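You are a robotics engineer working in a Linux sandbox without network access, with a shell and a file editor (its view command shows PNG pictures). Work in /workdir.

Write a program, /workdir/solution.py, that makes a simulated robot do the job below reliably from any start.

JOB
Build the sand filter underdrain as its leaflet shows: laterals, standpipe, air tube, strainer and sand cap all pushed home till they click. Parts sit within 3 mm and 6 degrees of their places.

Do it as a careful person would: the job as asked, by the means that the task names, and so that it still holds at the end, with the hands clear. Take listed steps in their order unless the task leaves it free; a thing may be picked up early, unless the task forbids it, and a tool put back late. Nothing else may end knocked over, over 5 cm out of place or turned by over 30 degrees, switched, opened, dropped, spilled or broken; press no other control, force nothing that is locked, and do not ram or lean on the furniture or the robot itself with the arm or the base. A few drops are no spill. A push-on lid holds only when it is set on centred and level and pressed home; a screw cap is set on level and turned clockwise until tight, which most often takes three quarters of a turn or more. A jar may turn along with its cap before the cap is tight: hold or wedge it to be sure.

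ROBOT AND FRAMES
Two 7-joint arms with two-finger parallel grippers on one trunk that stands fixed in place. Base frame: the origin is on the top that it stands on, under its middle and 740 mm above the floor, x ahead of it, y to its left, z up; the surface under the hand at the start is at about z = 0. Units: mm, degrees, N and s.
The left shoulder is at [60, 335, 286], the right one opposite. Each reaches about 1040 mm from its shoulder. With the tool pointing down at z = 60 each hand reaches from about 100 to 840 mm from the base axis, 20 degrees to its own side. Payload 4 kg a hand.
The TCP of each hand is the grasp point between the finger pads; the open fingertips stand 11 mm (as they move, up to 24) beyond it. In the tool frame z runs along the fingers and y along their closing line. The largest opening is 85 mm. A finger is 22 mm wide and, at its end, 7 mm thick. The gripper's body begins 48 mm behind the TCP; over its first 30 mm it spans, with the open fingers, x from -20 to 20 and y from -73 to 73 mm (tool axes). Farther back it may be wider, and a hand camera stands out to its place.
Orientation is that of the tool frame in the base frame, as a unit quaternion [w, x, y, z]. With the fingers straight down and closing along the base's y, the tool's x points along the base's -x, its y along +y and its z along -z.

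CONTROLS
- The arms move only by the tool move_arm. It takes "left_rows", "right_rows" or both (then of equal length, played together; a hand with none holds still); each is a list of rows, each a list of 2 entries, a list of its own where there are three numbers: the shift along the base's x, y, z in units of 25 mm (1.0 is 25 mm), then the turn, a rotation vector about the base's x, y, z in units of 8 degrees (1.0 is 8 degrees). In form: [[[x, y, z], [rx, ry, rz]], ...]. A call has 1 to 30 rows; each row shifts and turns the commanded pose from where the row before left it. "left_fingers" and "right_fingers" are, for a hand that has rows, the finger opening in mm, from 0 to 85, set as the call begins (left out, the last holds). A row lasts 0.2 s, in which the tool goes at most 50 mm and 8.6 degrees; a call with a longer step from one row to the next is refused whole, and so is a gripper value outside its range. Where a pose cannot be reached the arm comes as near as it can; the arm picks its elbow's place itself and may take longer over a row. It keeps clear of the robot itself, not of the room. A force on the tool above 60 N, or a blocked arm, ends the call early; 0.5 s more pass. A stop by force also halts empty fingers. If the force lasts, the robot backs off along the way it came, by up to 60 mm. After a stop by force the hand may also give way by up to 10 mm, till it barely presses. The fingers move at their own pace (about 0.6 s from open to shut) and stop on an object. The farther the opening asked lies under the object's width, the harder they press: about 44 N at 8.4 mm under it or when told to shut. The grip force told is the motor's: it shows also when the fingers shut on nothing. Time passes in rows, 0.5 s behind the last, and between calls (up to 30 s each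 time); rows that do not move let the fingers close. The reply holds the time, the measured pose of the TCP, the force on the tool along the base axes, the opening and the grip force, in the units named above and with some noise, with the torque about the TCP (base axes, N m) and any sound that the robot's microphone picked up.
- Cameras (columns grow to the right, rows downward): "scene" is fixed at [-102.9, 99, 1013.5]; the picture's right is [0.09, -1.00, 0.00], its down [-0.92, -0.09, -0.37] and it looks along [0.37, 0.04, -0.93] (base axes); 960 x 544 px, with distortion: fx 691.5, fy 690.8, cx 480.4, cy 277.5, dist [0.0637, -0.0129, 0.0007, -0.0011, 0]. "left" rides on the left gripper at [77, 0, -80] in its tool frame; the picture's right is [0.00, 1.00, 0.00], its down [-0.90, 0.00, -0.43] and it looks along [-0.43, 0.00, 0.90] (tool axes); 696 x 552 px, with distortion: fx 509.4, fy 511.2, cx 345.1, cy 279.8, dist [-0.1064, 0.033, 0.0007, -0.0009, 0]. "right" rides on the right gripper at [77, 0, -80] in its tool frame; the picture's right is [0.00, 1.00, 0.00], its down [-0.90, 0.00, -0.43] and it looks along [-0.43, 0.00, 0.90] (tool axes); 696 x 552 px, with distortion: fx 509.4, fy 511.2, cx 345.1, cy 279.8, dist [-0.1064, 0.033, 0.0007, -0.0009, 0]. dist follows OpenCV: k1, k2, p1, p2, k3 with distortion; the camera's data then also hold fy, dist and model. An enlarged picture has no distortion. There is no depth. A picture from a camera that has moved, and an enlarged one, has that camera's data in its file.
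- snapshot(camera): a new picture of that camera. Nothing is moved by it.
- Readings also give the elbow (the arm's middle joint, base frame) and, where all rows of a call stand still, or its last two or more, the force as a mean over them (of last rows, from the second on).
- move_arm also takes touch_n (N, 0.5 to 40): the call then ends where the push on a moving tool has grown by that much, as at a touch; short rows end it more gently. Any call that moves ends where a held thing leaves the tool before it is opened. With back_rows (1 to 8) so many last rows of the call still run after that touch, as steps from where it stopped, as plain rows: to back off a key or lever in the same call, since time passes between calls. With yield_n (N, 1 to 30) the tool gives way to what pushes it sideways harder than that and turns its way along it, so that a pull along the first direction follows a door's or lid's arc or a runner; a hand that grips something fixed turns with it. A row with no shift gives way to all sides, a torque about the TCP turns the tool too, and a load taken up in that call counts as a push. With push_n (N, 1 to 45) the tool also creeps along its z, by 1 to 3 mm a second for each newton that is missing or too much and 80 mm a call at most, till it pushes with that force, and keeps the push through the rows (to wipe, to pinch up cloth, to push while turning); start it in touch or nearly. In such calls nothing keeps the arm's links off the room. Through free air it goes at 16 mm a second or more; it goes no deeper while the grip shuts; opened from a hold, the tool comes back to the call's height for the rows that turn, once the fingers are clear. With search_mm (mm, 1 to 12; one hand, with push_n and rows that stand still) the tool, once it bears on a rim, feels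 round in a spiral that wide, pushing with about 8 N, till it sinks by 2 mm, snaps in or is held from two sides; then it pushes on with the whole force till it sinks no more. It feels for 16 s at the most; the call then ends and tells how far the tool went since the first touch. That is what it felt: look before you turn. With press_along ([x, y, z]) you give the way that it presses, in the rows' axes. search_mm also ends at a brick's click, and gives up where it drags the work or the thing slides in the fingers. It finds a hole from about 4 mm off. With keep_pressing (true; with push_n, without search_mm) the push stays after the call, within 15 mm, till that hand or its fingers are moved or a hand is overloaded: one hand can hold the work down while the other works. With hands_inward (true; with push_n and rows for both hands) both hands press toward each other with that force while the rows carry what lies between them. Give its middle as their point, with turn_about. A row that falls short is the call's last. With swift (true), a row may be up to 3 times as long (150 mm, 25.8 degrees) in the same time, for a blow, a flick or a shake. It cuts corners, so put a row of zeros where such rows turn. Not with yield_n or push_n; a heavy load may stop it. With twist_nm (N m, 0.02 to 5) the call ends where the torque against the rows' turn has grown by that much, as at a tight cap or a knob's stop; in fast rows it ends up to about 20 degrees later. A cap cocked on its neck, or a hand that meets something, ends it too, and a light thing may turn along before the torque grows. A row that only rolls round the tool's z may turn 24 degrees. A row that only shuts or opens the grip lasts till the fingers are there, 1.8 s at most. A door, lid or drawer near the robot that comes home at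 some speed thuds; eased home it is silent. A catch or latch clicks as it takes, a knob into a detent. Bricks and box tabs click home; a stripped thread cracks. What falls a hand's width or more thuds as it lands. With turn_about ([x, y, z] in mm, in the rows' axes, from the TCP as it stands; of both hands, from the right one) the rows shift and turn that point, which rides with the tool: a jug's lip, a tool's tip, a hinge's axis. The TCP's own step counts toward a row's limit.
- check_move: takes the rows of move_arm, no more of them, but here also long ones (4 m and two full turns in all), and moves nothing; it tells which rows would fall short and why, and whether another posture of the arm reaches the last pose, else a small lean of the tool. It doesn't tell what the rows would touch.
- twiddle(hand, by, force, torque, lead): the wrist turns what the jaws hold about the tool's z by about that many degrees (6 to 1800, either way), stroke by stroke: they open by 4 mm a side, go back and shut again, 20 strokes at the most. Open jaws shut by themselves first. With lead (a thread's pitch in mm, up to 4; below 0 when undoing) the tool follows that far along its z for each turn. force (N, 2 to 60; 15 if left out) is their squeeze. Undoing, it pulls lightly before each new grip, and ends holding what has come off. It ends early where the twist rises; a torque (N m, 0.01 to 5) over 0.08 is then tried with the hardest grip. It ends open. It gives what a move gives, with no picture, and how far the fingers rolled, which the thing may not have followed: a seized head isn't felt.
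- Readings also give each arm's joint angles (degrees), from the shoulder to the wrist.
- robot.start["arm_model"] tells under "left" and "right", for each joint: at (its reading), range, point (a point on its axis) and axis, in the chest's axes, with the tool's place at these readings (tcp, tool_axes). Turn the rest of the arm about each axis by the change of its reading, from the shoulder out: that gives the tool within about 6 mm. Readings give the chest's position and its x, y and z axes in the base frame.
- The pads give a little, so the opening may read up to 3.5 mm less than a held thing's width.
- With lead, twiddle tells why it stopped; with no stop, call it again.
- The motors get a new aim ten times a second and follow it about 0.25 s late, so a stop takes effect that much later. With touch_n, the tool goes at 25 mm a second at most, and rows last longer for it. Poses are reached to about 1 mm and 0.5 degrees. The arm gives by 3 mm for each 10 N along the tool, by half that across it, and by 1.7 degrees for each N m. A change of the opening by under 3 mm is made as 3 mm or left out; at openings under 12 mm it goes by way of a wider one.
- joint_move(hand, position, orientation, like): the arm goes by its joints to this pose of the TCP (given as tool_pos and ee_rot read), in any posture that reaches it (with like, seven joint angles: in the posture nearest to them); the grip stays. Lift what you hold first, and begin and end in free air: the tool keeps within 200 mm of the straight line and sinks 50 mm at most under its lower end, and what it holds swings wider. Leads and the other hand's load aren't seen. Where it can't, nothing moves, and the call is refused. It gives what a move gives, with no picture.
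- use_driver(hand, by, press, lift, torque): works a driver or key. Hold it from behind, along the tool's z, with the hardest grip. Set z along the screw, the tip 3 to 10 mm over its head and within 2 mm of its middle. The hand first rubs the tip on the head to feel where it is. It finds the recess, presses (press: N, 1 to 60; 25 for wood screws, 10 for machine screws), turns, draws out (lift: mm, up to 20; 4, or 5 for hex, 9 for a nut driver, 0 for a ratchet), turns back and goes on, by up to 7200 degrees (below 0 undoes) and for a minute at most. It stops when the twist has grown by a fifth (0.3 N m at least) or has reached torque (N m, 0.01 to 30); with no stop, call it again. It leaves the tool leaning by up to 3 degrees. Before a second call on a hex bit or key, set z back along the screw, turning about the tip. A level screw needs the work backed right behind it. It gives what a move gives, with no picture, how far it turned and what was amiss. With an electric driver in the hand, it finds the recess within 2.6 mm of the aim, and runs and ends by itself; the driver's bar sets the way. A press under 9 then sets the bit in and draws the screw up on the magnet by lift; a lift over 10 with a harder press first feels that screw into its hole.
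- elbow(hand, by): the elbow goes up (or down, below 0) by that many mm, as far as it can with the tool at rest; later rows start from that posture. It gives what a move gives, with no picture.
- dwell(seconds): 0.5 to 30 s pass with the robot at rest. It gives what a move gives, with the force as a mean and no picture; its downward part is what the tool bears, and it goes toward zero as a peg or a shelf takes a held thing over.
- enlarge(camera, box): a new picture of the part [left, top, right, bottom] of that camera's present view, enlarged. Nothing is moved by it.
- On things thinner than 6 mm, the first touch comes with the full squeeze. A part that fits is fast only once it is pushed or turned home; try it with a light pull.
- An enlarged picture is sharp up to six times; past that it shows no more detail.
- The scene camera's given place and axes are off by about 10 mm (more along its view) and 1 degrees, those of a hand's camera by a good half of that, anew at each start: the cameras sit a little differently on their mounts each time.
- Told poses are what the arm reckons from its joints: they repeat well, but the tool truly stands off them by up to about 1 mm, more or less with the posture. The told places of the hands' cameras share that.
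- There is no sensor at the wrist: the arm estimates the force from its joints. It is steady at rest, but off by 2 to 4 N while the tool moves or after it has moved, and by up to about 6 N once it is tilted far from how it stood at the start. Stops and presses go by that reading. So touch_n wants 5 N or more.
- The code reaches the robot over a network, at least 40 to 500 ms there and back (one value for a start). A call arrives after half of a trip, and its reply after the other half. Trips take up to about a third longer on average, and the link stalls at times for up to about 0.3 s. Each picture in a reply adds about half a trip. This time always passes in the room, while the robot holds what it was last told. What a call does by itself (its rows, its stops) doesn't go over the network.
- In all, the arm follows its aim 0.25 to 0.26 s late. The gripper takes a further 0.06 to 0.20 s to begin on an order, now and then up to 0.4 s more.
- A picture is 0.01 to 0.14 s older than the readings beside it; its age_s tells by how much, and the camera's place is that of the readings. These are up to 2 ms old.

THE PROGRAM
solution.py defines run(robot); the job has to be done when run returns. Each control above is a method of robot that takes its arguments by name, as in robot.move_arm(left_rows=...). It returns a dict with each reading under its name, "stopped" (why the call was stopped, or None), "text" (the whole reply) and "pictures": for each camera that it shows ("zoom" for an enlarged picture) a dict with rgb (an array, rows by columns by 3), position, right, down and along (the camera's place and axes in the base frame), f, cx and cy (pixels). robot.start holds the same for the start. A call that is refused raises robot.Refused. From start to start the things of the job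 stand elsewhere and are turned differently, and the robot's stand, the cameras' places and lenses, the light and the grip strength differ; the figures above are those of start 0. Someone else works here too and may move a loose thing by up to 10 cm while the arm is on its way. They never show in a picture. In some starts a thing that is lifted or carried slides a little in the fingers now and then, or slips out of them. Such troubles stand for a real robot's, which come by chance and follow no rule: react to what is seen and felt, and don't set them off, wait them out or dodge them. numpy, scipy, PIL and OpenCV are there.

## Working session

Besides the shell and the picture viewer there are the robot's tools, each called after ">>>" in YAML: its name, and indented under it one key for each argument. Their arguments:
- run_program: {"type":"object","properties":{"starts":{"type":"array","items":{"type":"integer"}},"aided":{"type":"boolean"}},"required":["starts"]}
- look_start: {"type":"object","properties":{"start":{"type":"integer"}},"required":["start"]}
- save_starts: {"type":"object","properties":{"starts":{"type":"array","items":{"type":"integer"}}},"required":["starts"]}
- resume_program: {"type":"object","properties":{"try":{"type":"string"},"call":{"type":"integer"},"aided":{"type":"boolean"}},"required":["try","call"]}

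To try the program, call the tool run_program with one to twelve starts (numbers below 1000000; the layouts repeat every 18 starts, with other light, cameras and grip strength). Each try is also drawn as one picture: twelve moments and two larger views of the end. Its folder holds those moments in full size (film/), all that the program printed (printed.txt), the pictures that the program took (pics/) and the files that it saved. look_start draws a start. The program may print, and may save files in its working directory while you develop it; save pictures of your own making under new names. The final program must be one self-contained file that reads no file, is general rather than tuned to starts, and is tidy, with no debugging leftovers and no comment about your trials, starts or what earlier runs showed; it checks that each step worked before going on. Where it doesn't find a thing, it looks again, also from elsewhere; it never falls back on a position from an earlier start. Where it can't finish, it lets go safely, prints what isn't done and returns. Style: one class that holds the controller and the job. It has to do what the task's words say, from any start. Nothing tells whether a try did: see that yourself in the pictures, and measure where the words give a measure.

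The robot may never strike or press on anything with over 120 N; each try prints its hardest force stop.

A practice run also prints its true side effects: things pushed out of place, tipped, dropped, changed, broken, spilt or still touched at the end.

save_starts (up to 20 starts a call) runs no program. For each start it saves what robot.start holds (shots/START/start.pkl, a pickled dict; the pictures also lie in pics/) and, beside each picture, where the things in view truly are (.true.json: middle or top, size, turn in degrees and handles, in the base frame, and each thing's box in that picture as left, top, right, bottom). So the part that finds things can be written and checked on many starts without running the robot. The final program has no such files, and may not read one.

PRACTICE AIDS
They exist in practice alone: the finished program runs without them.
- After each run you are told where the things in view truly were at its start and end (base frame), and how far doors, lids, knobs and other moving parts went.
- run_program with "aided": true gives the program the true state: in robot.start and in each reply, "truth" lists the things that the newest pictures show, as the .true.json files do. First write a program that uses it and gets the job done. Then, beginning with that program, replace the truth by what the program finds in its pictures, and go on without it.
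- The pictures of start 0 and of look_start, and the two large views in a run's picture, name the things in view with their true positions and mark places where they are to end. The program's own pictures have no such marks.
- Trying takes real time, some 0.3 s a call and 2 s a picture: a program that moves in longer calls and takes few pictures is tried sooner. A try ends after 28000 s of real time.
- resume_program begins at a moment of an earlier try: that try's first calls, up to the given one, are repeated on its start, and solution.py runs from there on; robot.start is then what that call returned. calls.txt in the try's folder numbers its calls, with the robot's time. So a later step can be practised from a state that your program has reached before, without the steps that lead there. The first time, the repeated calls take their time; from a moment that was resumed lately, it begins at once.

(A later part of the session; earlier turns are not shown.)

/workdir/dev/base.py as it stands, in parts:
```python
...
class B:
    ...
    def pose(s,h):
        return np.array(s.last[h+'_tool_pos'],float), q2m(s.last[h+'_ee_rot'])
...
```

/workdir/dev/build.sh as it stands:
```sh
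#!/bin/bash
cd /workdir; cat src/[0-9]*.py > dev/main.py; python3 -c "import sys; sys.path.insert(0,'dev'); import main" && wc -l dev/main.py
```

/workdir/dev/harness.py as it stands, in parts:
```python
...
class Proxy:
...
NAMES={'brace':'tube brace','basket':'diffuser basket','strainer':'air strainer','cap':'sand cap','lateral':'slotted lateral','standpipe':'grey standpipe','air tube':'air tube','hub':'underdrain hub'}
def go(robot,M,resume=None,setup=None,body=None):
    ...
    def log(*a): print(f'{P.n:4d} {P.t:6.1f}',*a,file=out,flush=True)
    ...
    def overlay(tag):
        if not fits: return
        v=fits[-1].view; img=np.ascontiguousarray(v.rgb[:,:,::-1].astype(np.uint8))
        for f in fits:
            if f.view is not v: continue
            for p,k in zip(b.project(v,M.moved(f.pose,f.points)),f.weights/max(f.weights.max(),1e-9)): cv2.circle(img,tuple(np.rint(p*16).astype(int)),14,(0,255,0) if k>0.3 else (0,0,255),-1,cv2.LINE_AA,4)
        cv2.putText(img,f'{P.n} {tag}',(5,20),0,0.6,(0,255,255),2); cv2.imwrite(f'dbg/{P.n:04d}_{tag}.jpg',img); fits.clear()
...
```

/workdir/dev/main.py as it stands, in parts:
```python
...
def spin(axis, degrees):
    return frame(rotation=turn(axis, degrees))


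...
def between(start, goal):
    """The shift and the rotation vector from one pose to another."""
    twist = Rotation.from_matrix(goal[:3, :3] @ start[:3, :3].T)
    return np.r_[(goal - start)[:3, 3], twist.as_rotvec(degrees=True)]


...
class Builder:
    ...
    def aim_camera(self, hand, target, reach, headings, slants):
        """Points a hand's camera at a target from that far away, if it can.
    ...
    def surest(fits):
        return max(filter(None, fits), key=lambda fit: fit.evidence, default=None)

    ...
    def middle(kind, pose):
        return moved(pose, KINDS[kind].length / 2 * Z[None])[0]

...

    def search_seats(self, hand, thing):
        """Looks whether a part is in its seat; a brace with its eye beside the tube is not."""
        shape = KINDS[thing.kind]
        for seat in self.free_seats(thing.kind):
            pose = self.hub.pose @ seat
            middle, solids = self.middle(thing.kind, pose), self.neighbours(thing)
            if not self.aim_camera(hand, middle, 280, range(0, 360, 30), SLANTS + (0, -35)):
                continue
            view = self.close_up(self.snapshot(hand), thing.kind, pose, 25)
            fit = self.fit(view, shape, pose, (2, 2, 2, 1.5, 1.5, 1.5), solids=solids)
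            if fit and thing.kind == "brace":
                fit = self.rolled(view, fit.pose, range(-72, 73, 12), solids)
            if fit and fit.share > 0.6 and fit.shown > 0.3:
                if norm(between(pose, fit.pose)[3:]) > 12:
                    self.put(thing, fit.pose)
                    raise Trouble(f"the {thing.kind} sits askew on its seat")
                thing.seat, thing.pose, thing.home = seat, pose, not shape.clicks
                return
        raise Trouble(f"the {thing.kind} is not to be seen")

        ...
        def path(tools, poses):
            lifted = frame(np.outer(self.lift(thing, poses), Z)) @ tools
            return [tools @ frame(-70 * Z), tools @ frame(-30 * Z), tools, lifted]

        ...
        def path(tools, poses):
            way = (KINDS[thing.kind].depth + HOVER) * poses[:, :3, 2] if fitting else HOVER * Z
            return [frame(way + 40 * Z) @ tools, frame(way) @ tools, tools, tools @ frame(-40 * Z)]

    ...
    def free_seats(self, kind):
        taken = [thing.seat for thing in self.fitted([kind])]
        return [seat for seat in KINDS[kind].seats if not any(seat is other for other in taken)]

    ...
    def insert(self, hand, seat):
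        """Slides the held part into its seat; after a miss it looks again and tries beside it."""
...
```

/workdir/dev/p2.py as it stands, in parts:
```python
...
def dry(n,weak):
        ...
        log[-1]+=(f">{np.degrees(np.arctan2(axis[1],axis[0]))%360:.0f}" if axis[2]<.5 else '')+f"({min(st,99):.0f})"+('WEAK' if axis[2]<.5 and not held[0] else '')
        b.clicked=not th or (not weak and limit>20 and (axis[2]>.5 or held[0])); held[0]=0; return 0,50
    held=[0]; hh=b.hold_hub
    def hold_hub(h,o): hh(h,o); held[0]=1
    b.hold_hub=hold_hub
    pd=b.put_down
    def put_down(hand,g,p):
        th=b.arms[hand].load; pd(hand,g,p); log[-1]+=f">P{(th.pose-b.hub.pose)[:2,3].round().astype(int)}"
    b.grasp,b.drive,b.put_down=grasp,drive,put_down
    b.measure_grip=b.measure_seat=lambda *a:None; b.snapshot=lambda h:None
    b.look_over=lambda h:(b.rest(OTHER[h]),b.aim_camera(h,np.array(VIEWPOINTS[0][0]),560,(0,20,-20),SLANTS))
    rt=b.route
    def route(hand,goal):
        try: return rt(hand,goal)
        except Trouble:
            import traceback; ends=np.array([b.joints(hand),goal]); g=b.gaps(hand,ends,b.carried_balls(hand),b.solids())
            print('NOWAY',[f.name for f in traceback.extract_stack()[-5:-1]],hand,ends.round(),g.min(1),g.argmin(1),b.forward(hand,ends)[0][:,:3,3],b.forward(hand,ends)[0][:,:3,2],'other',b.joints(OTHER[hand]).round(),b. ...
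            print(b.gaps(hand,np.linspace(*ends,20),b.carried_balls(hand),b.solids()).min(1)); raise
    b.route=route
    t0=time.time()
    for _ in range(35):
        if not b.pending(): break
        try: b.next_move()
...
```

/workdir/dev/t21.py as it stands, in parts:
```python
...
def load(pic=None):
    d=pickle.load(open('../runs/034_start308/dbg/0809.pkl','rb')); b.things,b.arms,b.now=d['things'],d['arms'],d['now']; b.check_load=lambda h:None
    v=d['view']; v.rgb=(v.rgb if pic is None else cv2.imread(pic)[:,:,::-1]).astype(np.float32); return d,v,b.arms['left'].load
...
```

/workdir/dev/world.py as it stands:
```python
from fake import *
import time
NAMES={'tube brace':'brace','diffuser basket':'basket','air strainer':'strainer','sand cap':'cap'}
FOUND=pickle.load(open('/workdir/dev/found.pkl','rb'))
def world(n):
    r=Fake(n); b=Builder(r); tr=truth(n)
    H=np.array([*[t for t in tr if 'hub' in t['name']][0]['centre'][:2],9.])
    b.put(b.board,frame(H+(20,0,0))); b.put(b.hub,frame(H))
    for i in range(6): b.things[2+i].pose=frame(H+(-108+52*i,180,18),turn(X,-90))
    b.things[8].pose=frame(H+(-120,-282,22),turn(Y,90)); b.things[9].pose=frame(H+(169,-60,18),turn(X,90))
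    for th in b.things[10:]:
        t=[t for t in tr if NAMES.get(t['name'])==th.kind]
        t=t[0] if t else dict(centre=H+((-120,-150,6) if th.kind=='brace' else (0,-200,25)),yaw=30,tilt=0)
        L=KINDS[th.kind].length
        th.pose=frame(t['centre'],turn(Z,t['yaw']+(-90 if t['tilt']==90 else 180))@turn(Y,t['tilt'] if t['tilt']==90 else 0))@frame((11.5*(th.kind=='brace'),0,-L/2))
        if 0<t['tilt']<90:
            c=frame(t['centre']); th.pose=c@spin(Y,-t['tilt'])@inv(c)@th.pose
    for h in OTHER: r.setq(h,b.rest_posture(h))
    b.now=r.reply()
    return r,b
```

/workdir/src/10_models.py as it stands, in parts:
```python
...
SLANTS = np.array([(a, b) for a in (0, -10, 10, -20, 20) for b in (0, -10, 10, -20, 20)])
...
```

```bash
cd /workdir/dev; bash build.sh; python3 - <<'E'
for f in ('p2.py','mc.py'):
    s=open(f).read()
    if 'search_seats' not in s:
        s=s.replace("    b.grasp,b.drive,b.put_down=grasp,drive,put_down\n","""    b.grasp,b.drive,b.put_down=grasp,drive,put_down
    def search_seats(hand,th):
        seat=b.free_seats(th.kind)[0]; pose=b.hub.pose@seat
        ok=b.aim_camera(hand,b.middle(th.kind,pose),280,range(0,360,30),SLANTS+(0,-35)); log[-1]+='[look]' if ok else '[NOLOOK]'
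        th.seat,th.pose,th.home=seat,pose,True
    b.search_seats=search_seats
""")
        open(f,'w').write(s)
E
export OMP_NUM_THREADS=1
(timeout 560 python3 p2.py 0 2 5 0 1 3 4 6 7 8 > /tmp/p2a.txt 2>&1 &) ; timeout 560 python3 p2.py 0 9 10 11 12 13 14 15 16 17 > /tmp/p2b.txt 2>&1; sleep 5; cat /tmp/p2a.txt /tmp/p2b.txt
```

```text
1848 dev/main.py
2 sim 817 cpu 30 baske:r50/-5>P[  80 -130] later:l45/133>30(57) later:r-15/223>150(52)WEAK p:r10>150(47) later:l45/145>90(54) later:l45/151>270(54) later:l25/170>330(43) later:l35/149>210(51) stand:r35/97(50) air t:r35/186(37) brace:l90/37>P[-100 -170] brace:l50/90(54)[look] baske:r70/64(91) strai:r35/169(48) cap:r70/71(88)
5 sim 825 cpu 37 baske:r50/-31>P[  80 -190] strai:r-0/25>P[ 93 130] cap:l70/-17>P[ -80 -150] later:l25/145>30(53) later:r-15/223>150(52)WEAK p:r10>150(47) later:l45/145>90(54) later:l45/150>270(54) later:l35/159>330(44) later:l35/149>210(51) stand:r35/97(50) air t:r35/186(37) brace:l50/110(61)[look] baske:r50/61(53) strai:r45/88(52) cap:r70/76(87)
0 sim 752 cpu 32 brace:r50/3>P[-100 -170] strai:r45/-19>P[ 80 130] cap:r70/-3>P[-80 130] later:l45/100>90(65) later:l45/138>30(54) later:l45/132>270(54) later:l35/153>210(51) later:l35/164>330(48) later:l-0/235>150(46) stand:r35/92(50) air t:r35/161(40) brace:r50/103(52)[look] baske:r90/60(99) strai:r90/51(99) cap:r90/55(99)
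1 sim 847 cpu 49 brace:l50/27>P[-100 -170] baske:l50/-30>P[  80 -190] strai:r45/1>P[ 80 130] cap:r70/-5>P[-80 130] later:l45/108>90(60) later:l55/197>210(55) later:l35/130>30(50) later:l45/160>270(56) later:l35/172>330(41) later:r-15/205>150(49)WEAK p:r55>150(50) stand:r35/104(52) air t:r35/155(42) brace:l50/97(54)[look] baske:r70/63(89) strai:r90/48(99) cap:r90/55(99)
3 sim 779 cpu 21 strai:r15/16>P[  80 -203] later:l45/109>90(60) later:l55/198>210(55) later:l35/130>30(50) later:l35/163>270(46) later:l35/173>330(41) later:r-15/205>150(49)WEAK p:r55>150(50) stand:r35/104(52) air t:r35/154(42) brace:l50/135(61)[look] baske:r50/54(52) strai:l45/132(53) cap:l70/69(99)
4 sim 881 cpu 45 brace:r50/21>P[-100 -170] baske:r90/-30>P[  80 -190] strai:r-0/39>P[-93 130] cap:r45/43>P[ 80 130] later:l45/120>30(55) later:l45/151>90(58) later:l45/153>270(56) later:l35/167>330(44) later:l25/164>210(51) later:r-15/218>150(49)WEAK p:l45>150(57) stand:r35/94(54) air t:r35/172(39) brace:r50/100(54)[look] baske:r50/61(51) strai:r45/103(51) cap:r90/55(99)
6 sim 880 cpu 31 brace:l50/4>P[-100 -170] later:l45/123>90(60) later:r-15/205>150(49)WEAK p:r55>150(50) later:l35/115>30(50) later:l35/143>210(51) later:l45/151>270(56) later:l35/163>330(41) stand:r35/94(52) air t:r35/154(42) brace:l50/98(54)[look] baske:l-15/14>P[-125 -170] baske:r50/91(52) strai:l45/90(53) cap:r70/69(87)
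7 sim 902 cpu 48 baske:r50/-39>P[  80 -190] strai:r-15/47>P[147 -21] cap:r70/9>P[ 80 130] later:l45/120>30(55) later:l45/152>90(58) later:l45/153>270(56) later:l35/167>330(44) later:l25/164>210(51) later:r-15/218>150(49)WEAK p:l45>150(57) stand:r35/94(54) air t:r35/172(39) brace:l90/56>P[-100 -170] brace:l50/95(51)[look] baske:r50/64(51) strai:r45/107(51) cap:r90/55(99)
8 sim 874 cpu 35 brace:l50/36>P[  80 -170] strai:r45/32>P[ 80 130] cap:r70/11>P[-80 130] later:l45/119>30(55) later:l45/152>90(58) later:l45/155>270(55) later:l35/160>330(44) later:r-15/210>150(49)WEAK p:l45>150(57) later:l-0/231>210(91)WEAK p:l10>210(42) stand:r35/94(54) air t:r35/172(39) brace:l50/105(58)[look] baske:r50/52(51) strai:r90/48(99) cap:r90/58(99)
9 sim 909 cpu 52 brace:l50/17>P[-100 -190] baske:l50/-29>P[  80 -190] strai:r30/46>P[-93 130] cap:r70/12>P[ 80 130] later:l45/119>30(55) later:l45/151>90(58) later:l45/153>270(56) later:l35/167>330(44) later:l25/164>210(51) later:r-15/218>150(49)WEAK p:l45>150(57) stand:r35/94(54) air t:r35/172(39) brace:l50/99(58)[look] baske:r70/65(89) strai:r45/103(51) cap:r90/55(99)
10 sim 825 cpu 34 brace:r50/32>P[-80 130] baske:r50/-59>P[-100 -170] later:l45/100>90(65) later:l45/138>30(54) later:l45/132>270(54) later:l35/154>210(51) later:l35/150>330(48) later:l-0/235>150(46) stand:r35/92(50) air t:r35/159(40) brace:r50/89(56)[look] baske:r50/54(53) strai:r-30/39>P[  13 -250] strai:l45/96(55) cap:r70/67(85)
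11 sim 815 cpu 43 baske:r50/-40>P[  80 -190] cap:r70/5>P[-80 130] later:l45/109>90(60) later:l55/197>210(55) later:l35/130>30(50) later:l45/160>270(56) later:l35/172>330(41) later:r-15/205>150(49)WEAK p:r55>150(50) stand:r35/104(52) air t:r35/154(43) brace:r50/97(55)[look] baske:l50/62(60) strai:l-0/31>P[ -11 -256] strai:l45/79(56) cap:r90/65(99)
12 sim 904 cpu 47 brace:r50/25>P[  80 -170] baske:r50/6>P[ 80 130] strai:r45/37>P[ -80 -190] later:l25/132>30(51) later:l55/179>270(56) later:l35/186>330(44) later:l25/179>210(51) later:r-15/207>90(59)WEAK p:l45>90(64) later:r-15/218>150(49)WEAK p:l45>150(57) stand:r35/94(54) air t:r35/172(39) brace:l50/105(58)[look] baske:r50/53(51) strai:r55/74(55) cap:r70/77(86)
13 sim 883 cpu 42 baske:r90/-34>P[  80 -190] strai:r15/25>P[-93 130] later:l45/120>30(55) later:l45/151>90(58) later:l45/153>270(56) later:l35/167>330(44) later:l25/164>210(51) later:r-15/218>150(49)WEAK p:l45>150(57) stand:r35/94(54) air t:r35/172(39) brace:l75/49>P[-100 -150] brace:r50/97(54)[look] baske:r50/62(51) strai:r45/103(51) cap:r70/74(89)
14 sim 921 cpu 38 brace:l90/35>P[-100 -170] strai:r45/8>P[ 80 130] cap:r70/-28>P[  80 -150] later:l45/119>30(55) later:l45/151>90(58) later:l45/152>270(55) later:l35/159>330(44) later:l25/164>210(51) later:r-15/218>150(49)WEAK p:l45>150(57) stand:r35/94(54) air t:r35/172(39) brace:r50/99(54)[look] baske:r-15/43>P[ -78 -158] baske:l50/133(55) strai:r90/56(99) cap:r70/65(86)
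15 sim 764 cpu 23 brace:r75/49>P[-80 130] later:l45/109>90(60) later:l55/198>210(55) later:l35/130>30(50) later:l45/159>270(56) later:l35/172>330(41) later:r-15/205>150(49)WEAK p:r55>150(50) stand:r35/104(52) air t:l10/228(30) brace:r50/87(60)[look] baske:l50/61(60) strai:l45/98(53) cap:l70/69(99)
16 sim 975 cpu 53 brace:l50/14>P[ 100 -170] baske:l50/-0>P[ 80 130] cap:r70/11>P[-80 130] later:l25/130>30(51) later:l55/179>270(56) later:l35/186>330(44) later:l25/179>210(51) later:r-15/207>90(59)WEAK p:l45>90(64) later:r-15/218>150(49)WEAK p:l45>150(57) stand:r35/94(54) air t:r35/172(39) brace:l50/87(51)[look] baske:r50/54(51) strai:l-15/26>P[ -11 -256] strai:l45/88(51) cap:r70/67(86)
17 sim 758 cpu 23 brace:l50/41>P[-80 130] later:l45/118>90(60) later:l55/198>210(55) later:l35/130>30(50) later:l45/159>270(56) later:l35/172>330(41) later:r-15/205>150(49)WEAK p:r55>150(50) stand:r35/104(52) air t:r35/155(42) brace:r50/88(60)[look] baske:l50/63(60) strai:l35/149(46) cap:l55/71(60)
```

```bash
cd /workdir; cat src/30_arm.py; cat dev/harness.py dev/wrap.py dev/stress.py
```

```text
    # ------------------------------------------------------------------ kinematics

    def read_arm(self, hand):
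        """The joint axes of an arm with all its joints at zero."""
        model, chest = self.now["arm_model"][hand], np.array(self.now["chest position"])
        axes = Rotation.from_matrix(np.array(model["tool_axes"]).T).as_matrix()
        arm = self.arms[hand] = Record(
            axes=unit(np.array(model["axis"])), points=model["point"] + chest,
            tool=frame(model["tcp"] + chest, axes), limit=np.array(model["range"], float).T)
        arm.tool, arm.points, arm.axes = (
            v[0] for v in self.forward(hand, -np.array([model["at"]])))
        arm.shoulder = np.append(arm.points[0, :2], arm.points[1, 2])
        arm.lengths = np.diff([*arm.points[[1, 3, 5], 2], arm.tool[2, 3]])
        picture = self.now["pictures"][hand]
        arm.mount = inv(self.tool(hand)) @ self.camera_pose(picture)
        arm.correction, arm.load, arm.wood, arm.trail = np.eye(4), None, None, [self.joints(hand)]

    def joints(self, hand):
        return np.array(self.now[hand + "_joint angles"], float)

    def tool(self, hand):
        rotation = Rotation.from_quat(np.roll(self.now[hand + "_ee_rot"], -1))
        return frame(self.now[hand + "_tool_pos"], rotation.as_matrix())

    def forward(self, hand, postures):
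        """Tool poses, points on the joint axes and those axes, for rows of joint angles."""
        arm = self.arms[hand]
        pose = np.tile(np.eye(4), (len(postures), 1, 1))
        points, axes = [], []
        for axis, point, angles in zip(arm.axes, arm.points, postures.T):
            axes.append(pose[:, :3, :3] @ axis)
            points.append(pose[:, :3, :3] @ point + pose[:, :3, 3])
            rotation = turn(axis, angles)
            pose = pose @ frame(point - rotation @ point, rotation)
        return pose @ arm.tool, np.stack(points, 1), np.stack(axes, 1)

    def follow(self, hand, postures, goals):
        """The nearest postures that reach the goals, and which of them are sound."""
        for _ in range(5):
            pose, points, axes = self.forward(hand, postures)
            twist = Rotation.from_matrix(goals[:, :3, :3] @ pose[:, :3, :3].swapaxes(1, 2))
            miss = np.c_[(goals - pose)[:, :3, 3] / 300, twist.as_rotvec()]
            rates = np.concatenate([np.cross(axes, pose[:, None, :3, 3] - points) / 300, axes], 2)
            square = rates.swapaxes(1, 2) @ rates + 1e-4 * np.eye(6)
            step = (rates @ np.linalg.solve(square, miss[..., None]))[..., 0]
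            step /= np.maximum(1, np.abs(step).max(1, keepdims=True) / 0.4)
            postures = postures + np.degrees(step)
        low, high = self.arms[hand].limit
        inside = ((postures > low + 5) & (postures < high - 5)).all(1)
        return postures, inside & (norm(miss, axis=1) < 0.003)

    def postures(self, hand, goals):
        """Postures for each goal, over the elbow's places: (the goals' indices, postures)."""
        arm = self.arms[hand]
        upper, fore, wrist = arm.lengths
        index, swivel, shoulder_side, wrist_side = (v.ravel() for v in np.meshgrid(
            np.arange(len(goals)), np.radians([-70, -45, -20, 0, 20, 45, 70]), [1, -1], [1, -1]))
        goals = goals[index]
        span = goals[:, :3, 3] - wrist * goals[:, :3, 2] - arm.shoulder
        length, ahead = norm(span, axis=1, keepdims=True), unit(span)
        along = (upper ** 2 - fore ** 2 + length ** 2) / (2 * length)
        aside = unit(np.cross(Z, ahead))
        out = np.cos(swivel)[:, None] * np.cross(ahead, aside) + np.sin(swivel)[:, None] * aside
        elbow = along * ahead + np.sqrt((upper ** 2 - along ** 2).clip(1)) * out
        angles, rotation = [], np.tile(np.eye(3), (len(goals), 1, 1))
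        links = (elbow, shoulder_side), (span - elbow, 1), (goals[:, :3, 2], wrist_side)
        for link, side in links:
            x, y, z = np.einsum("nji,nj->in", rotation, link)
            angles += list(np.degrees([np.arctan2(side * y, side * x),
                                       side * np.arctan2(np.hypot(x, y), z)]))
            rotation = rotation @ turn(Z, angles[-2]) @ turn(Y, angles[-1])
        rest = rotation.swapaxes(1, 2) @ goals[:, :3, :3] @ arm.tool[:3, :3].T
        angles.append(np.degrees(np.arctan2(rest[:, 1, 0], rest[:, 0, 0])))
        guess = np.array(angles).T * np.sign(arm.axes[:, 1] + arm.axes[:, 2])
        keep = ((guess > arm.limit[0]) & (guess < arm.limit[1])).all(1)
        if not keep.any():
            return index[keep], guess[keep]
        found, sound = self.follow(hand, guess[keep], goals[keep])
        return index[keep][sound], found[sound]

    def strength(self, hand, postures, directions):
        """The pushes along these directions that the wrist joints can bear."""
        pose, points, axes = self.forward(hand, postures)
        levers = (np.cross(axes, pose[:, None, :3, 3] - points)[:, 4:] * directions[:, None]).sum(2)
        return WRIST_TORQUE / np.abs(levers).max(1).clip(1)

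    def awkwardness(self, hand, postures):
        """A cost for nearness to joint limits and to singular postures."""
        low, high = self.arms[hand].limit
        limits = np.exp(-np.minimum(postures - low, high - postures) / 8).sum(-1)
        straight = np.exp(-(postures[..., [1, 3, 5]] / (10, 30, 15)) ** 2).sum(-1)
        flipped = (postures[..., [1, 5]] < 0).sum(-1)
        return 60 * limits + 30 * straight + 30 * flipped + 0.25 * np.abs(postures[..., 2])

    # ------------------------------------------------------------------ clearance

    def solids(self, without=None):
        """The room and all that stands in it."""
        return self.room + self.neighbours(without)

    def neighbours(self, thing):
        return [solid for other in self.things if other is not thing and other.pose is not None
                for solid in self.solids_of(other.kind, other.pose)]

    @staticmethod
    def solids_of(kind, pose):
        return [(pose @ local, size) for local, size in KINDS[kind].solids]

    @staticmethod
    def part_balls(kind, pose):
        shape = KINDS[kind]
        count = int(np.ceil(shape.length / max(shape.radius, 10)))
        centres = np.outer((np.arange(count) + 0.5) * shape.length / count, Z)
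        balls = np.c_[centres, np.full(count, shape.radius)]
        if kind == "brace":
            balls = np.r_[balls, [(-TUBE_OFFSET, 0, 6, 9)]]
        return np.c_[moved(pose, balls[:, :3]), balls[:, 3]]

    def carried_balls(self, hand):
        """The gripper as it is now, with what it holds, in the tool's frame."""
        balls, load = hand_balls(self.now[hand + "_width"]), self.arms[hand].load
        return balls if load is None else np.r_[balls, self.part_balls(load.kind, load.grip)]

    def arm_balls(self, hand, postures, carried):
        """Centres and radii of balls along the upper arm, the forearm, the wrist and the hand."""
        pose, points, _ = self.forward(hand, postures)
        shoulder = np.broadcast_to(self.arms[hand].shoulder, points[:, 3].shape)
        flange = pose[:, :3, 3] - 225 * pose[:, :3, 2]
        chain = [shoulder, points[:, 3], points[:, 5], flange]
        links = [np.linspace(a, b, n + 1, axis=1)[:, 1:]
                 for a, b, n in zip(chain, chain[1:], (UPPER_ARM_BALLS, 7, 2))]
        centres = np.concatenate(links + [moved(pose, carried[:, :3])], 1)
        return centres, np.r_[[58] * UPPER_ARM_BALLS, [56] * 7, [48] * 2, carried[:, 3]]

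    def gaps(self, hand, postures, carried, solids, other=None):
        """For each posture, the free space round each ball; other is the other arm's posture."""
        centres, radii = self.arm_balls(hand, postures, carried)
        gaps = distance(solids, centres, radii + 40) - radii
        other = self.joints(OTHER[hand]) if other is None else other
        others, sizes = self.arm_balls(OTHER[hand], other[None], self.carried_balls(OTHER[hand]))
        big = radii > 10
        apart = cdist(centres[:, big].reshape(-1, 3), others[0, sizes > 10]) - sizes[sizes > 10]
        apart = apart.min(1).reshape(len(postures), -1) - radii[big] - ARMS_APART
        gaps[:, big] = np.minimum(gaps[:, big], apart)
        beyond = slice(UPPER_ARM_BALLS + 7, None)
        shoulder = self.arms[hand].shoulder
        upper = unit(centres[:, :1] - shoulder)
        offset = centres[:, beyond] - shoulder
        along = (offset * upper).sum(2, keepdims=True).clip(0, self.arms[hand].lengths[0])
        own = norm(offset - along * upper, axis=2) - radii[beyond] - 60
        gaps[:, beyond] = np.minimum(gaps[:, beyond], own)
        gaps[:, :3] = 40
        return gaps

    def stations(self, hand, paths, carried, solids, other=None):
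        """Ways to take the tool along short paths of poses, from a posture at the first pose.

        Gives the indices of the paths that can be followed, the postures and their costs.
        """
        index, room = np.arange(len(paths)), np.zeros(len(paths))
        for k in range(paths.shape[1]):
            gaps = distance(solids, moved(paths[index, k], carried[:, :3]), carried[:, 3] + 20)
            gaps -= carried[:, 3]
            room[index] += 8 * np.exp(-gaps.clip(0) / 4).sum(1) / paths.shape[1]
            index = index[gaps.min(1, initial=1) > 0.5]
        nothing = index[:0], np.zeros((0, paths.shape[1], 7)), np.zeros(0)
        if not len(index):
            return nothing
        chosen, first = self.postures(hand, paths[index, 0])
        index, track = index[chosen], first[:, None]
        cost = room[index]
        for k in range(paths.shape[1]):
            if not len(index):
                return nothing
            posture, sound = self.follow(hand, track[:, -1], paths[index, k])
            gap = self.gaps(hand, posture, carried[carried[:, 3] > 20], solids, other).min(1)
            swing = np.abs(posture - track[:, -1]).max(1)
            cost = cost + 0.3 * swing + (self.awkwardness(hand, posture)
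                                         + 60 * np.exp(-gap.clip(0) / 12)) / paths.shape[1]
            keep = sound & (gap > 3) & (swing < 45)
            index, cost = index[keep], cost[keep]
            track = np.concatenate([track, posture[:, None]], 1)[keep]
        return index, track[:, 1:], cost

    @staticmethod
    def effort(starts, goals):
        """The cost of going by the joints from each start to each goal."""
        weights = np.array([1, 1, 0.8, 0.8, 0.6, 0.8, 0.4])
        return 0.35 * cdist(np.atleast_2d(starts) * weights, np.atleast_2d(goals) * weights)

    def route(self, hand, goal):
        """Postures that lead to the goal through free air, from a lazily checked road map.

        The map is drawn round the two ends, and also round the way that the arm has come.
        """
        solids, carried = self.solids(), self.carried_balls(hand)
        ends = np.array([self.joints(hand), goal])
        at_ends, margin = self.gaps(hand, ends, carried, solids).min(1), FREE_AIR[0]

        def free(postures):
            needed = (at_ends - 2 + 0.7 * cdist(postures, ends)).min(1).clip(None, margin)
            return self.gaps(hand, postures, carried, solids).min(1) > needed

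        def passable(a, b):
            return free(np.linspace(a, b, int(np.abs(a - b).max() / 2) + 2)).all()

        if passable(*ends):
            return [goal]
        low, high = self.arms[hand].limit
        thrice = np.r_[ends, ends, ends]
        raised = frame(np.outer([50, 50, 120, 120, 220, 220], Z)) @ self.forward(hand, thrice)[0]
        landmarks = np.r_[ends, self.follow(hand, thrice, raised)[0]]
        for margin, (spread, memory) in product(FREE_AIR, ROAD_MAPS):
            anchors = np.r_[landmarks, self.arms[hand].trail[-memory:]]
            first, second = anchors[self.random.integers(len(anchors), size=(2, 250))]
            mixed = first + self.random.random((250, 1)) * (second - first)
            mixed += self.random.normal(size=(250, 7)) * spread * self.random.random((250, 1))
            nodes = np.r_[anchors[2:], mixed].clip(low + 8, high - 8)
            nodes = np.r_[ends, nodes[free(nodes)][:90]]
            lengths, checked = self.effort(nodes, nodes) + 4, set()
            for _ in range(250):
                before = dijkstra(lengths, indices=1, return_predecessors=True)[1]
                if before[0] < 0:
                    break
                path = [0]
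                while path[-1] != 1:
                    path.append(before[path[-1]])
                for a, b in zip(path, path[1:]):
                    if (a, b) not in checked and not passable(nodes[a], nodes[b]):
                        lengths[a, b] = lengths[b, a] = 0
                        lengths[[a, b]] *= 1.03
                        break
                    checked.add((a, b))
                else:
                    return list(nodes[path[1:]])
        raise Trouble(f"the {hand} arm finds no free way")

    # ------------------------------------------------------------------ motion

    def command(self, control, **arguments):
        """Calls a control and keeps its readings; gives the reason for a stop, if any."""
        self.now = getattr(self.robot, control)(**arguments)
        self.clicked = self.clicked or "snap" in str(self.now.get("heard"))
        return self.now["stopped"]

    def rows(self, hand, rows, fingers=None, **options):
        if fingers is not None:
            options[hand + "_fingers"] = float(np.clip(fingers, 0, 85))
        rows = (np.reshape(rows, (-1, 2, 3)) / [[25], [8]]).tolist()
        return self.command("move_arm", **{hand + "_rows": rows}, **options)

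    def set_fingers(self, hand, width):
        self.rows(hand, np.zeros(6), fingers=width)

    def slide(self, hand, goal, pace=25, **options):
        """Takes the tool straight to a pose, by at most pace mm a row.

        A call also ends where empty fingers lose touch with what they press on; then it goes on.
        """
        harmless = [f"({side} hand): the held thing left"
                    for side, arm in self.arms.items() if not arm.load]
        for _ in range(3):
            step = between(self.tool(hand), goal)
            count = min(30, int(max(norm(step[:3]) / pace, norm(step[3:]) / 5)) + 1)
            stopped = self.rows(hand, [step / count] * count, **options)
            if not any(words in str(stopped) for words in harmless):
                break
        return stopped

    def stride(self, hand, posture, splits=2):
        """One short move by the joints; a refused one is split up, and at last done straight."""
        start, pose = self.joints(hand), self.forward(hand, posture[None])[0][0]
        quaternion = np.roll(Rotation.from_matrix(pose[:3, :3]).as_quat(), 1)
        try:
            stopped = self.command("joint_move", hand=hand, position=pose[:3, 3].tolist(),
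                                   orientation=quaternion.tolist(), like=posture.tolist())
        except self.robot.Refused:
            if splits:
                self.stride(hand, (start + posture) / 2, splits - 1)
                return self.stride(hand, posture, splits - 1)
            stopped = self.slide(hand, pose)
        if stopped:
            raise Trouble(f"the {hand} arm was stopped on its way: {stopped}")
        self.arms[hand].trail.append(posture)

    def travel(self, hand, goal):
        """Takes the arm to a posture, in strides short enough to stay on the planned way."""
        for _ in range(4):
            if np.abs(goal - self.joints(hand)).max() < 1:
                return
            for corner in self.route(hand, goal):
                start = self.joints(hand)
                count = int((np.abs(corner - start) / STRIDE).max()) + 1
                for posture in np.linspace(start, corner, count + 1)[1:]:
                    self.stride(hand, posture)
                    astray = np.abs(posture - self.joints(hand)).max() > 20
                    if astray:
                        break
                if astray:
                    break
            else:
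                return
        raise Trouble(f"the {hand} arm does not follow its way")

    def rest_posture(self, hand):
        """Where the arm waits, beside the board and above all that stands there."""
        goals = frame(REST[hand], turn(Z, np.arange(0, 360, 30)) @ turn(Y, 180))
        postures = self.postures(hand, goals)[1]
        cost = self.effort(self.joints(hand), postures)[0] + self.awkwardness(hand, postures)
        return postures[np.argmin(cost + 0.5 * np.abs(postures[:, [2, 4, 6]]).sum(1))]

    def rest(self, hand):
        if norm(self.tool(hand)[:3, 3] - REST[hand]) > 20:
            self.travel(hand, self.rest_posture(hand))

    def aim_camera(self, hand, target, reach, headings, slants):
        """Points a hand's camera at a target from that far away, if it can.

        The headings are those of the picture's top; slants are tilts of the view about x and y.
        """
        views = np.array([turn(X, a) @ turn(Y, b) @ turn(Z, heading - 90) @ turn(X, 180)
                          for heading in headings for a, b in slants])
        cameras = frame(target - reach * views[:, :, 2], views)
        solids = self.solids()
        index, track, cost = self.stations(hand, (cameras @ inv(self.arms[hand].mount))[:, None],
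                                           self.carried_balls(hand) + (0, 0, 0, 15), solids)
        if not len(index):
            return False
        slant = np.tile(norm(np.subtract(slants, slants[0]), axis=1), len(headings))
        cost += self.effort(self.joints(hand), track[:, 0])[0] + 2 * slant[index]
        self.travel(hand, track[np.argmin(cost), 0])
        return True

"""practice wrapper: logging, overlays, state dumps"""
import sys,os,time,pickle,traceback,json
sys.path.insert(0,'/workdir/dev')
import numpy as np, cv2
np.set_printoptions(precision=1,suppress=True,linewidth=200)
class Proxy:
    def __init__(s,robot,log): s.r=robot; s.n=0; s.start=robot.start; s.Refused=robot.Refused; s.log=log; s.truth={}; s.t=0; s.last=None
    def __getattr__(s,name):
        f=getattr(s.r,name)
        def call(**k):
            s.n+=1
            try: rep=f(**k)
            except s.r.Refused as e: s.log(f'  REFUSED {name} {e}'); raise
            s.t=rep.get('time_s',s.t); s.last=rep
            if rep.get('stopped'): s.log('  STOP',name,rep['stopped'].split(';')[0][:130],'at',np.array(rep[(k.get('hand') or ('left' if 'left_rows' in k else 'right'))+'_tool_pos']))
            if rep.get('heard') and rep['heard']!='snap': s.log('  HEARD',rep['heard'])
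            for key in rep:
                if 'reach' in key or 'short' in key: s.log('  NOTE',key,str(rep[key])[:120])
            if rep.get('truth') and 'pictures' in rep and rep['pictures']: s.truth=rep['truth']
            return rep
        return call
NAMES={'brace':'tube brace','basket':'diffuser basket','strainer':'air strainer','cap':'sand cap','lateral':'slotted lateral','standpipe':'grey standpipe','air tube':'air tube','hub':'underdrain hub'}
def go(robot,M,resume=None,setup=None,body=None):
    out=open('log.txt','w')
    def log(*a): print(f'{P.n:4d} {P.t:6.1f}',*a,file=out,flush=True)
    P=Proxy(robot,log); B=M.Builder
    M.print=lambda *a:isinstance(a[-1],ValueError) and log('BUG',traceback.format_exc())
    if resume:
        st=pickle.load(open(resume,'rb')); b=B.__new__(B); b.__dict__.update(st['b']); b.robot=P; P.n=st['n']
        for t in b.things:
            t.moves=getattr(t,'moves',getattr(t,'parkings',0))
            if t.seat is not None and t.kind!='hub': t.seat=min(M.KINDS[t.kind].seats,key=lambda s:np.abs(s-t.seat).sum())
        b.command('dwell',seconds=0.5); b.shunned=[x for x in b.shunned if not isinstance(x,tuple)]
        for h,a in b.arms.items(): a.trail=getattr(a,'trail',[b.joints(h)])
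        b.room=M.STAND+[(b.board.pose@l,z) for l,z in M.SURROUNDINGS]
    else: b=B(P)
    os.makedirs('dbg',exist_ok=True); fits=[]
    def short(v):
        if isinstance(v,np.ndarray): return str(v[:3,3]) if v.shape==(4,4) else str(v) if v.size<8 else '..'
        if isinstance(v,M.Record): return getattr(v,'kind',None) or (f'{v.hand} cost {v.cost:.0f} lean {np.degrees(np.arcsin(np.clip(-v.grip[2,2],-1,1))):.0f} q{v.posture.round().astype(int)}' if hasattr(v,'cost') and np.ndim(v.grip)==2 else 'R')
        if isinstance(v,(float,np.floating)): return f'{v:.1f}'
        return str(v)[:30]
    def wrap(name,after=None,before=True):
        f=getattr(b,name)
        def g(*a,**k):
            if before: log(name,*map(short,a))
            r=f(*a,**k)
            if after: after(r,*a)
            return r
        setattr(b,name,g)
    def true(kind,pose):
        c=M.moved(pose,np.array([[-11.5*(kind=='brace'),0,M.KINDS[kind].length/2]]))[0]
        ts=[t for t in P.truth or [] if t['name']==NAMES[kind] and 'centre' in t]
        if not ts: return ''
        t=min(ts,key=lambda t:M.norm(t['centre']-c)); return f"err {c-t['centre']} tilt {np.degrees(np.arccos(np.clip(pose[2,2],-1,1))):.1f}/{t.get('tilt')}"
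    def overlay(tag):
        if not fits: return
        v=fits[-1].view; img=np.ascontiguousarray(v.rgb[:,:,::-1].astype(np.uint8))
        for f in fits:
            if f.view is not v: continue
            for p,k in zip(b.project(v,M.moved(f.pose,f.points)),f.weights/max(f.weights.max(),1e-9)): cv2.circle(img,tuple(np.rint(p*16).astype(int)),14,(0,255,0) if k>0.3 else (0,0,255),-1,cv2.LINE_AA,4)
        cv2.putText(img,f'{P.n} {tag}',(5,20),0,0.6,(0,255,255),2); cv2.imwrite(f'dbg/{P.n:04d}_{tag}.jpg',img); fits.clear()
    wrap('fit',lambda r,*a:r and fits.append(r),False)
    def settled(r,view,thing,*a):
        fits.clear()
        if r: fits.append(r); log('  settle',thing.kind,f'{r.share:.2f} {r.shown:.2f}',r.pose[:3,3],r.pose[:3,2].round(2),true(thing.kind,r.pose) if thing.kind in NAMES else ''); overlay('settle_'+thing.kind.replace(' ',''))
    wrap('settle',settled,False)
    wrap('snapshot',lambda r,*a:fits.clear(),False)
    wrap('track',lambda r,v:(log('  track',' '.join(f'{f.share:.2f}' for f in fits),'hub',b.hub.pose is not None and b.hub.pose[:3,3],'lost',[t.kind for t in b.things if t.pose is None]),overlay('track')),False)
    views=[]
    mg=b.measure_grip
    def measure_grip(hand,view):
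        th=b.arms[hand].load; g0=th.grip.copy(); fits.clear()
        pickle.dump(dict(view=M.Record(**{**vars(view),'rgb':view.rgb.astype(np.uint8)}),tool=b.tool(hand),hand=hand,things=b.things,arms=b.arms,truth=P.truth,now={k:v for k,v in b.now.items() if k not in('pictures','truth')}),open(f'dbg/{P.n:04d}.pkl','wb'))
        try: mg(hand,view)
        finally:
            d=M.between(g0,th.grip); log('  grip',[round(float(f.share),2) for f in fits],'d',d,true(th.kind,b.tool(hand)@th.grip))
            if sys.exc_info()[0]: overlay('gripfail')
    b.measure_grip=measure_grip
    ms=b.measure_seat
    def measure_seat(th,view):
        p0=b.hub.pose.copy(); k=len(fits); ms(th,view); z=M.frame(M.KINDS[th].seats[0][2,3]*M.Z)
        log('  seat',[round(float(f.share),2) for f in fits[k:]],'d',M.between(p0@z,b.hub.pose@z),true('hub',b.hub.pose)); overlay('align')
    b.measure_seat=measure_seat
    dr=b.drive; rows=b.rows
    def drive(hand,home,axis,depth,limit):
        tr=[]; f0=b.force(hand); load=b.arms[hand].load; tip=load.grip[:,3] if load else np.array([0,0,0,1.]); last=[0]
        def rows2(h,r,**k):
            x=rows(h,r,**k); d=(b.tool(h)-home)[:3]@tip; F=b.force(h)-f0; side=M.norm(d-axis*(d@axis))
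            if F@axis>3.5 or last[0]>3.5 or abs(d@axis-depth)<2.6: tr.append(f'{d@axis:.1f}/{F@axis:.0f}({side:.1f},{M.norm(F-axis*(F@axis)):.0f})')
            last[0]=F@axis; return x
        b.rows=rows2
        try: r=dr(hand,home,axis,depth,limit)
        finally: b.rows=rows
        log('  drive',load.kind if load else 'PRESS',f'{np.degrees(np.arctan2(axis[1],axis[0]))%360:.0f}' if axis[2]<.5 else 'v',hand,'CLICK' if b.clicked else 'silent',f'end {r[0]:.1f}/{r[1]:.0f} str {b.strength(hand,b.joints(hand)[None],axis[None])[0]:.0f} :',' '.join(tr)); return r
    b.drive=drive
    for n in ('get_bearings','fit_part','relocate','shove','park','grasp','insert','put_down','press','search_seats'): wrap(n)
    wrap('grasp',lambda r,t,w:log('  lifted w',b.now[w.hand+'_width']),False)
    rec=b.recover
    def recover():
        log('recover')
        try: rec()
        except M.Trouble as e: log('TROUBLE in recover',e); raise
    b.recover=recover
    wrap('hold_hub',lambda r,h,*a:log('  holding F',b.force(h),'at',b.tool(h)[:3,3],b.tool(h)[:3,2],'planned',a[0].tool[:3,3]),False)
    wrap('calibrate',lambda r,h,fs:log('  calib',h,r[:3,3],[round(float(f.share),2) for f in fs],true('hub',r)),False)
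    mv=open('moves.txt','w'); st_=b.stride
    def stride(hand,posture,*a):
        try: return st_(hand,posture,*a)
        finally: print(P.n,f'{P.t:.1f}',hand,'want',posture.round().astype(int),'got',b.joints(hand).round().astype(int),b.tool(hand)[:3,3].round().astype(int),b.tool(hand)[:3,2],file=mv,flush=True)
    b.stride=stride
    nm=b.next_move; plain=[k for k in b.__dict__ if not callable(b.__dict__[k]) and k!='robot']
    def next_move():
        pickle.dump(dict(n=P.n,b={k:b.__dict__[k] for k in plain if k!='now'}),open(f'dbg/state_{P.n:04d}.pkl','wb')); log('==== next_move')
        try: return nm()
        except M.Trouble as e: log('TROUBLE',e); raise
    b.next_move=next_move; b.log=log; b.P=P
    if resume: b.get_bearings=lambda h:None
    if setup: setup(b)
    t0=time.process_time()
    try: (body or B.build)(b)
    except Exception: log(traceback.format_exc()); print('CRASH',traceback.format_exc()[-150:])
    log('END cpu',round(time.process_time()-t0),'undone',[t.kind for t in b.parts if not t.home]); print('END t',P.t)
import sys,os
sys.path.insert(0,'/workdir/dev')
import main as M, harness
M.print=lambda *a:None
def run(robot):
    harness.go(robot,M)
import sys,os
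sys.path.insert(0,'/workdir/dev')
import main as M, harness, numpy as np
M.print=lambda *a:None
CHANCE={'lateral':0.35,'standpipe':0.6,'air tube':0.7,'brace':0.7,'basket':0.6,'strainer':0.7,'cap':0.7}
def setup(b):
    g=np.random.default_rng(int(abs(np.sum(b.now['pictures']['scene']['position']))*1000)); done=set(); st=b.stride; tr=b.travel; plan={}
    def travel(hand,goal):
        th=b.arms[hand].load; plan.clear()
        if th is not None and id(th) not in done and th.kind==b.pending()[0].kind:
            done.add(id(th))
            if g.random()<CHANCE[th.kind]: plan.update(goal=goal,at=g.random()*np.abs(goal-b.joints(hand)).max())
        return tr(hand,goal)
    def stride(hand,posture,*a):
        if plan and np.abs(plan['goal']-posture).max()<=plan['at']:
            plan.clear(); q=b.joints(hand); st(hand,q+(posture-q)*g.uniform(0.1,1)); th=b.arms[hand].load; w=M.KINDS[th.kind].width
            b.log('INJECT drop',th.kind,b.tool(hand)[:3,3]); b.set_fingers(hand,w+25); b.command('dwell',seconds=1); b.set_fingers(hand,w-10)
            raise M.Trouble('injected')
        return st(hand,posture,*a)
    b.travel,b.stride=travel,stride
def run(robot):
    harness.go(robot,M,setup=setup)
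```

```bash
cd /workdir/dev; python3 - <<'E'
s=open('harness.py').read()
s=s.replace("    rec=b.recover\n","""    ss=b.search_seats
    def search_seats(hand,th):
        try: return ss(hand,th)
        finally:
            log('  seats',th.kind,[(round(float(f.share),2),round(float(f.shown),2),round(float(f.evidence)),round(float(M.between(b.hub.pose,f.pose)[5]))) for f in fits],'home',th.home,[(t['centre'],t.get('turn')) for t in P.truth or [] if t['name']==NAMES[th.kind] and 'centre' in t])
            if fits: fits[:]=[b.surest(fits)]; overlay('seats')
    b.search_seats=search_seats
    rec=b.recover
""")
open('harness.py','w').write(s)
open('askew.py','w').write('''import sys,os
sys.path.insert(0,'/workdir/dev')
import main as M, harness, numpy as np
M.print=lambda *a:None
def setup(b):
    g=np.random.default_rng(int(abs(np.sum(b.now['pictures']['scene']['position']))*1000)); lu=b.line_up; lg=b.let_go
    plan=dict(turn=float(g.choice([-1,1])*g.uniform(21,35)))
    def line_up(hand,seat,nudge):
        if b.arms[hand].load.kind=='brace' and plan:
            b.log('INJECT turn',plan['turn']); plan['used']=1; seat=seat@M.spin(M.Z,plan['turn'])
        return lu(hand,seat,nudge)
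    def let_go(hand):
        if 'used' in plan: plan.clear()
        return lg(hand)
    b.line_up,b.let_go=line_up,let_go
def run(robot):
    harness.go(robot,M,setup=setup)
''')
E
cd ..; cp dev/askew.py solution.py
```

```text
(no output)
```

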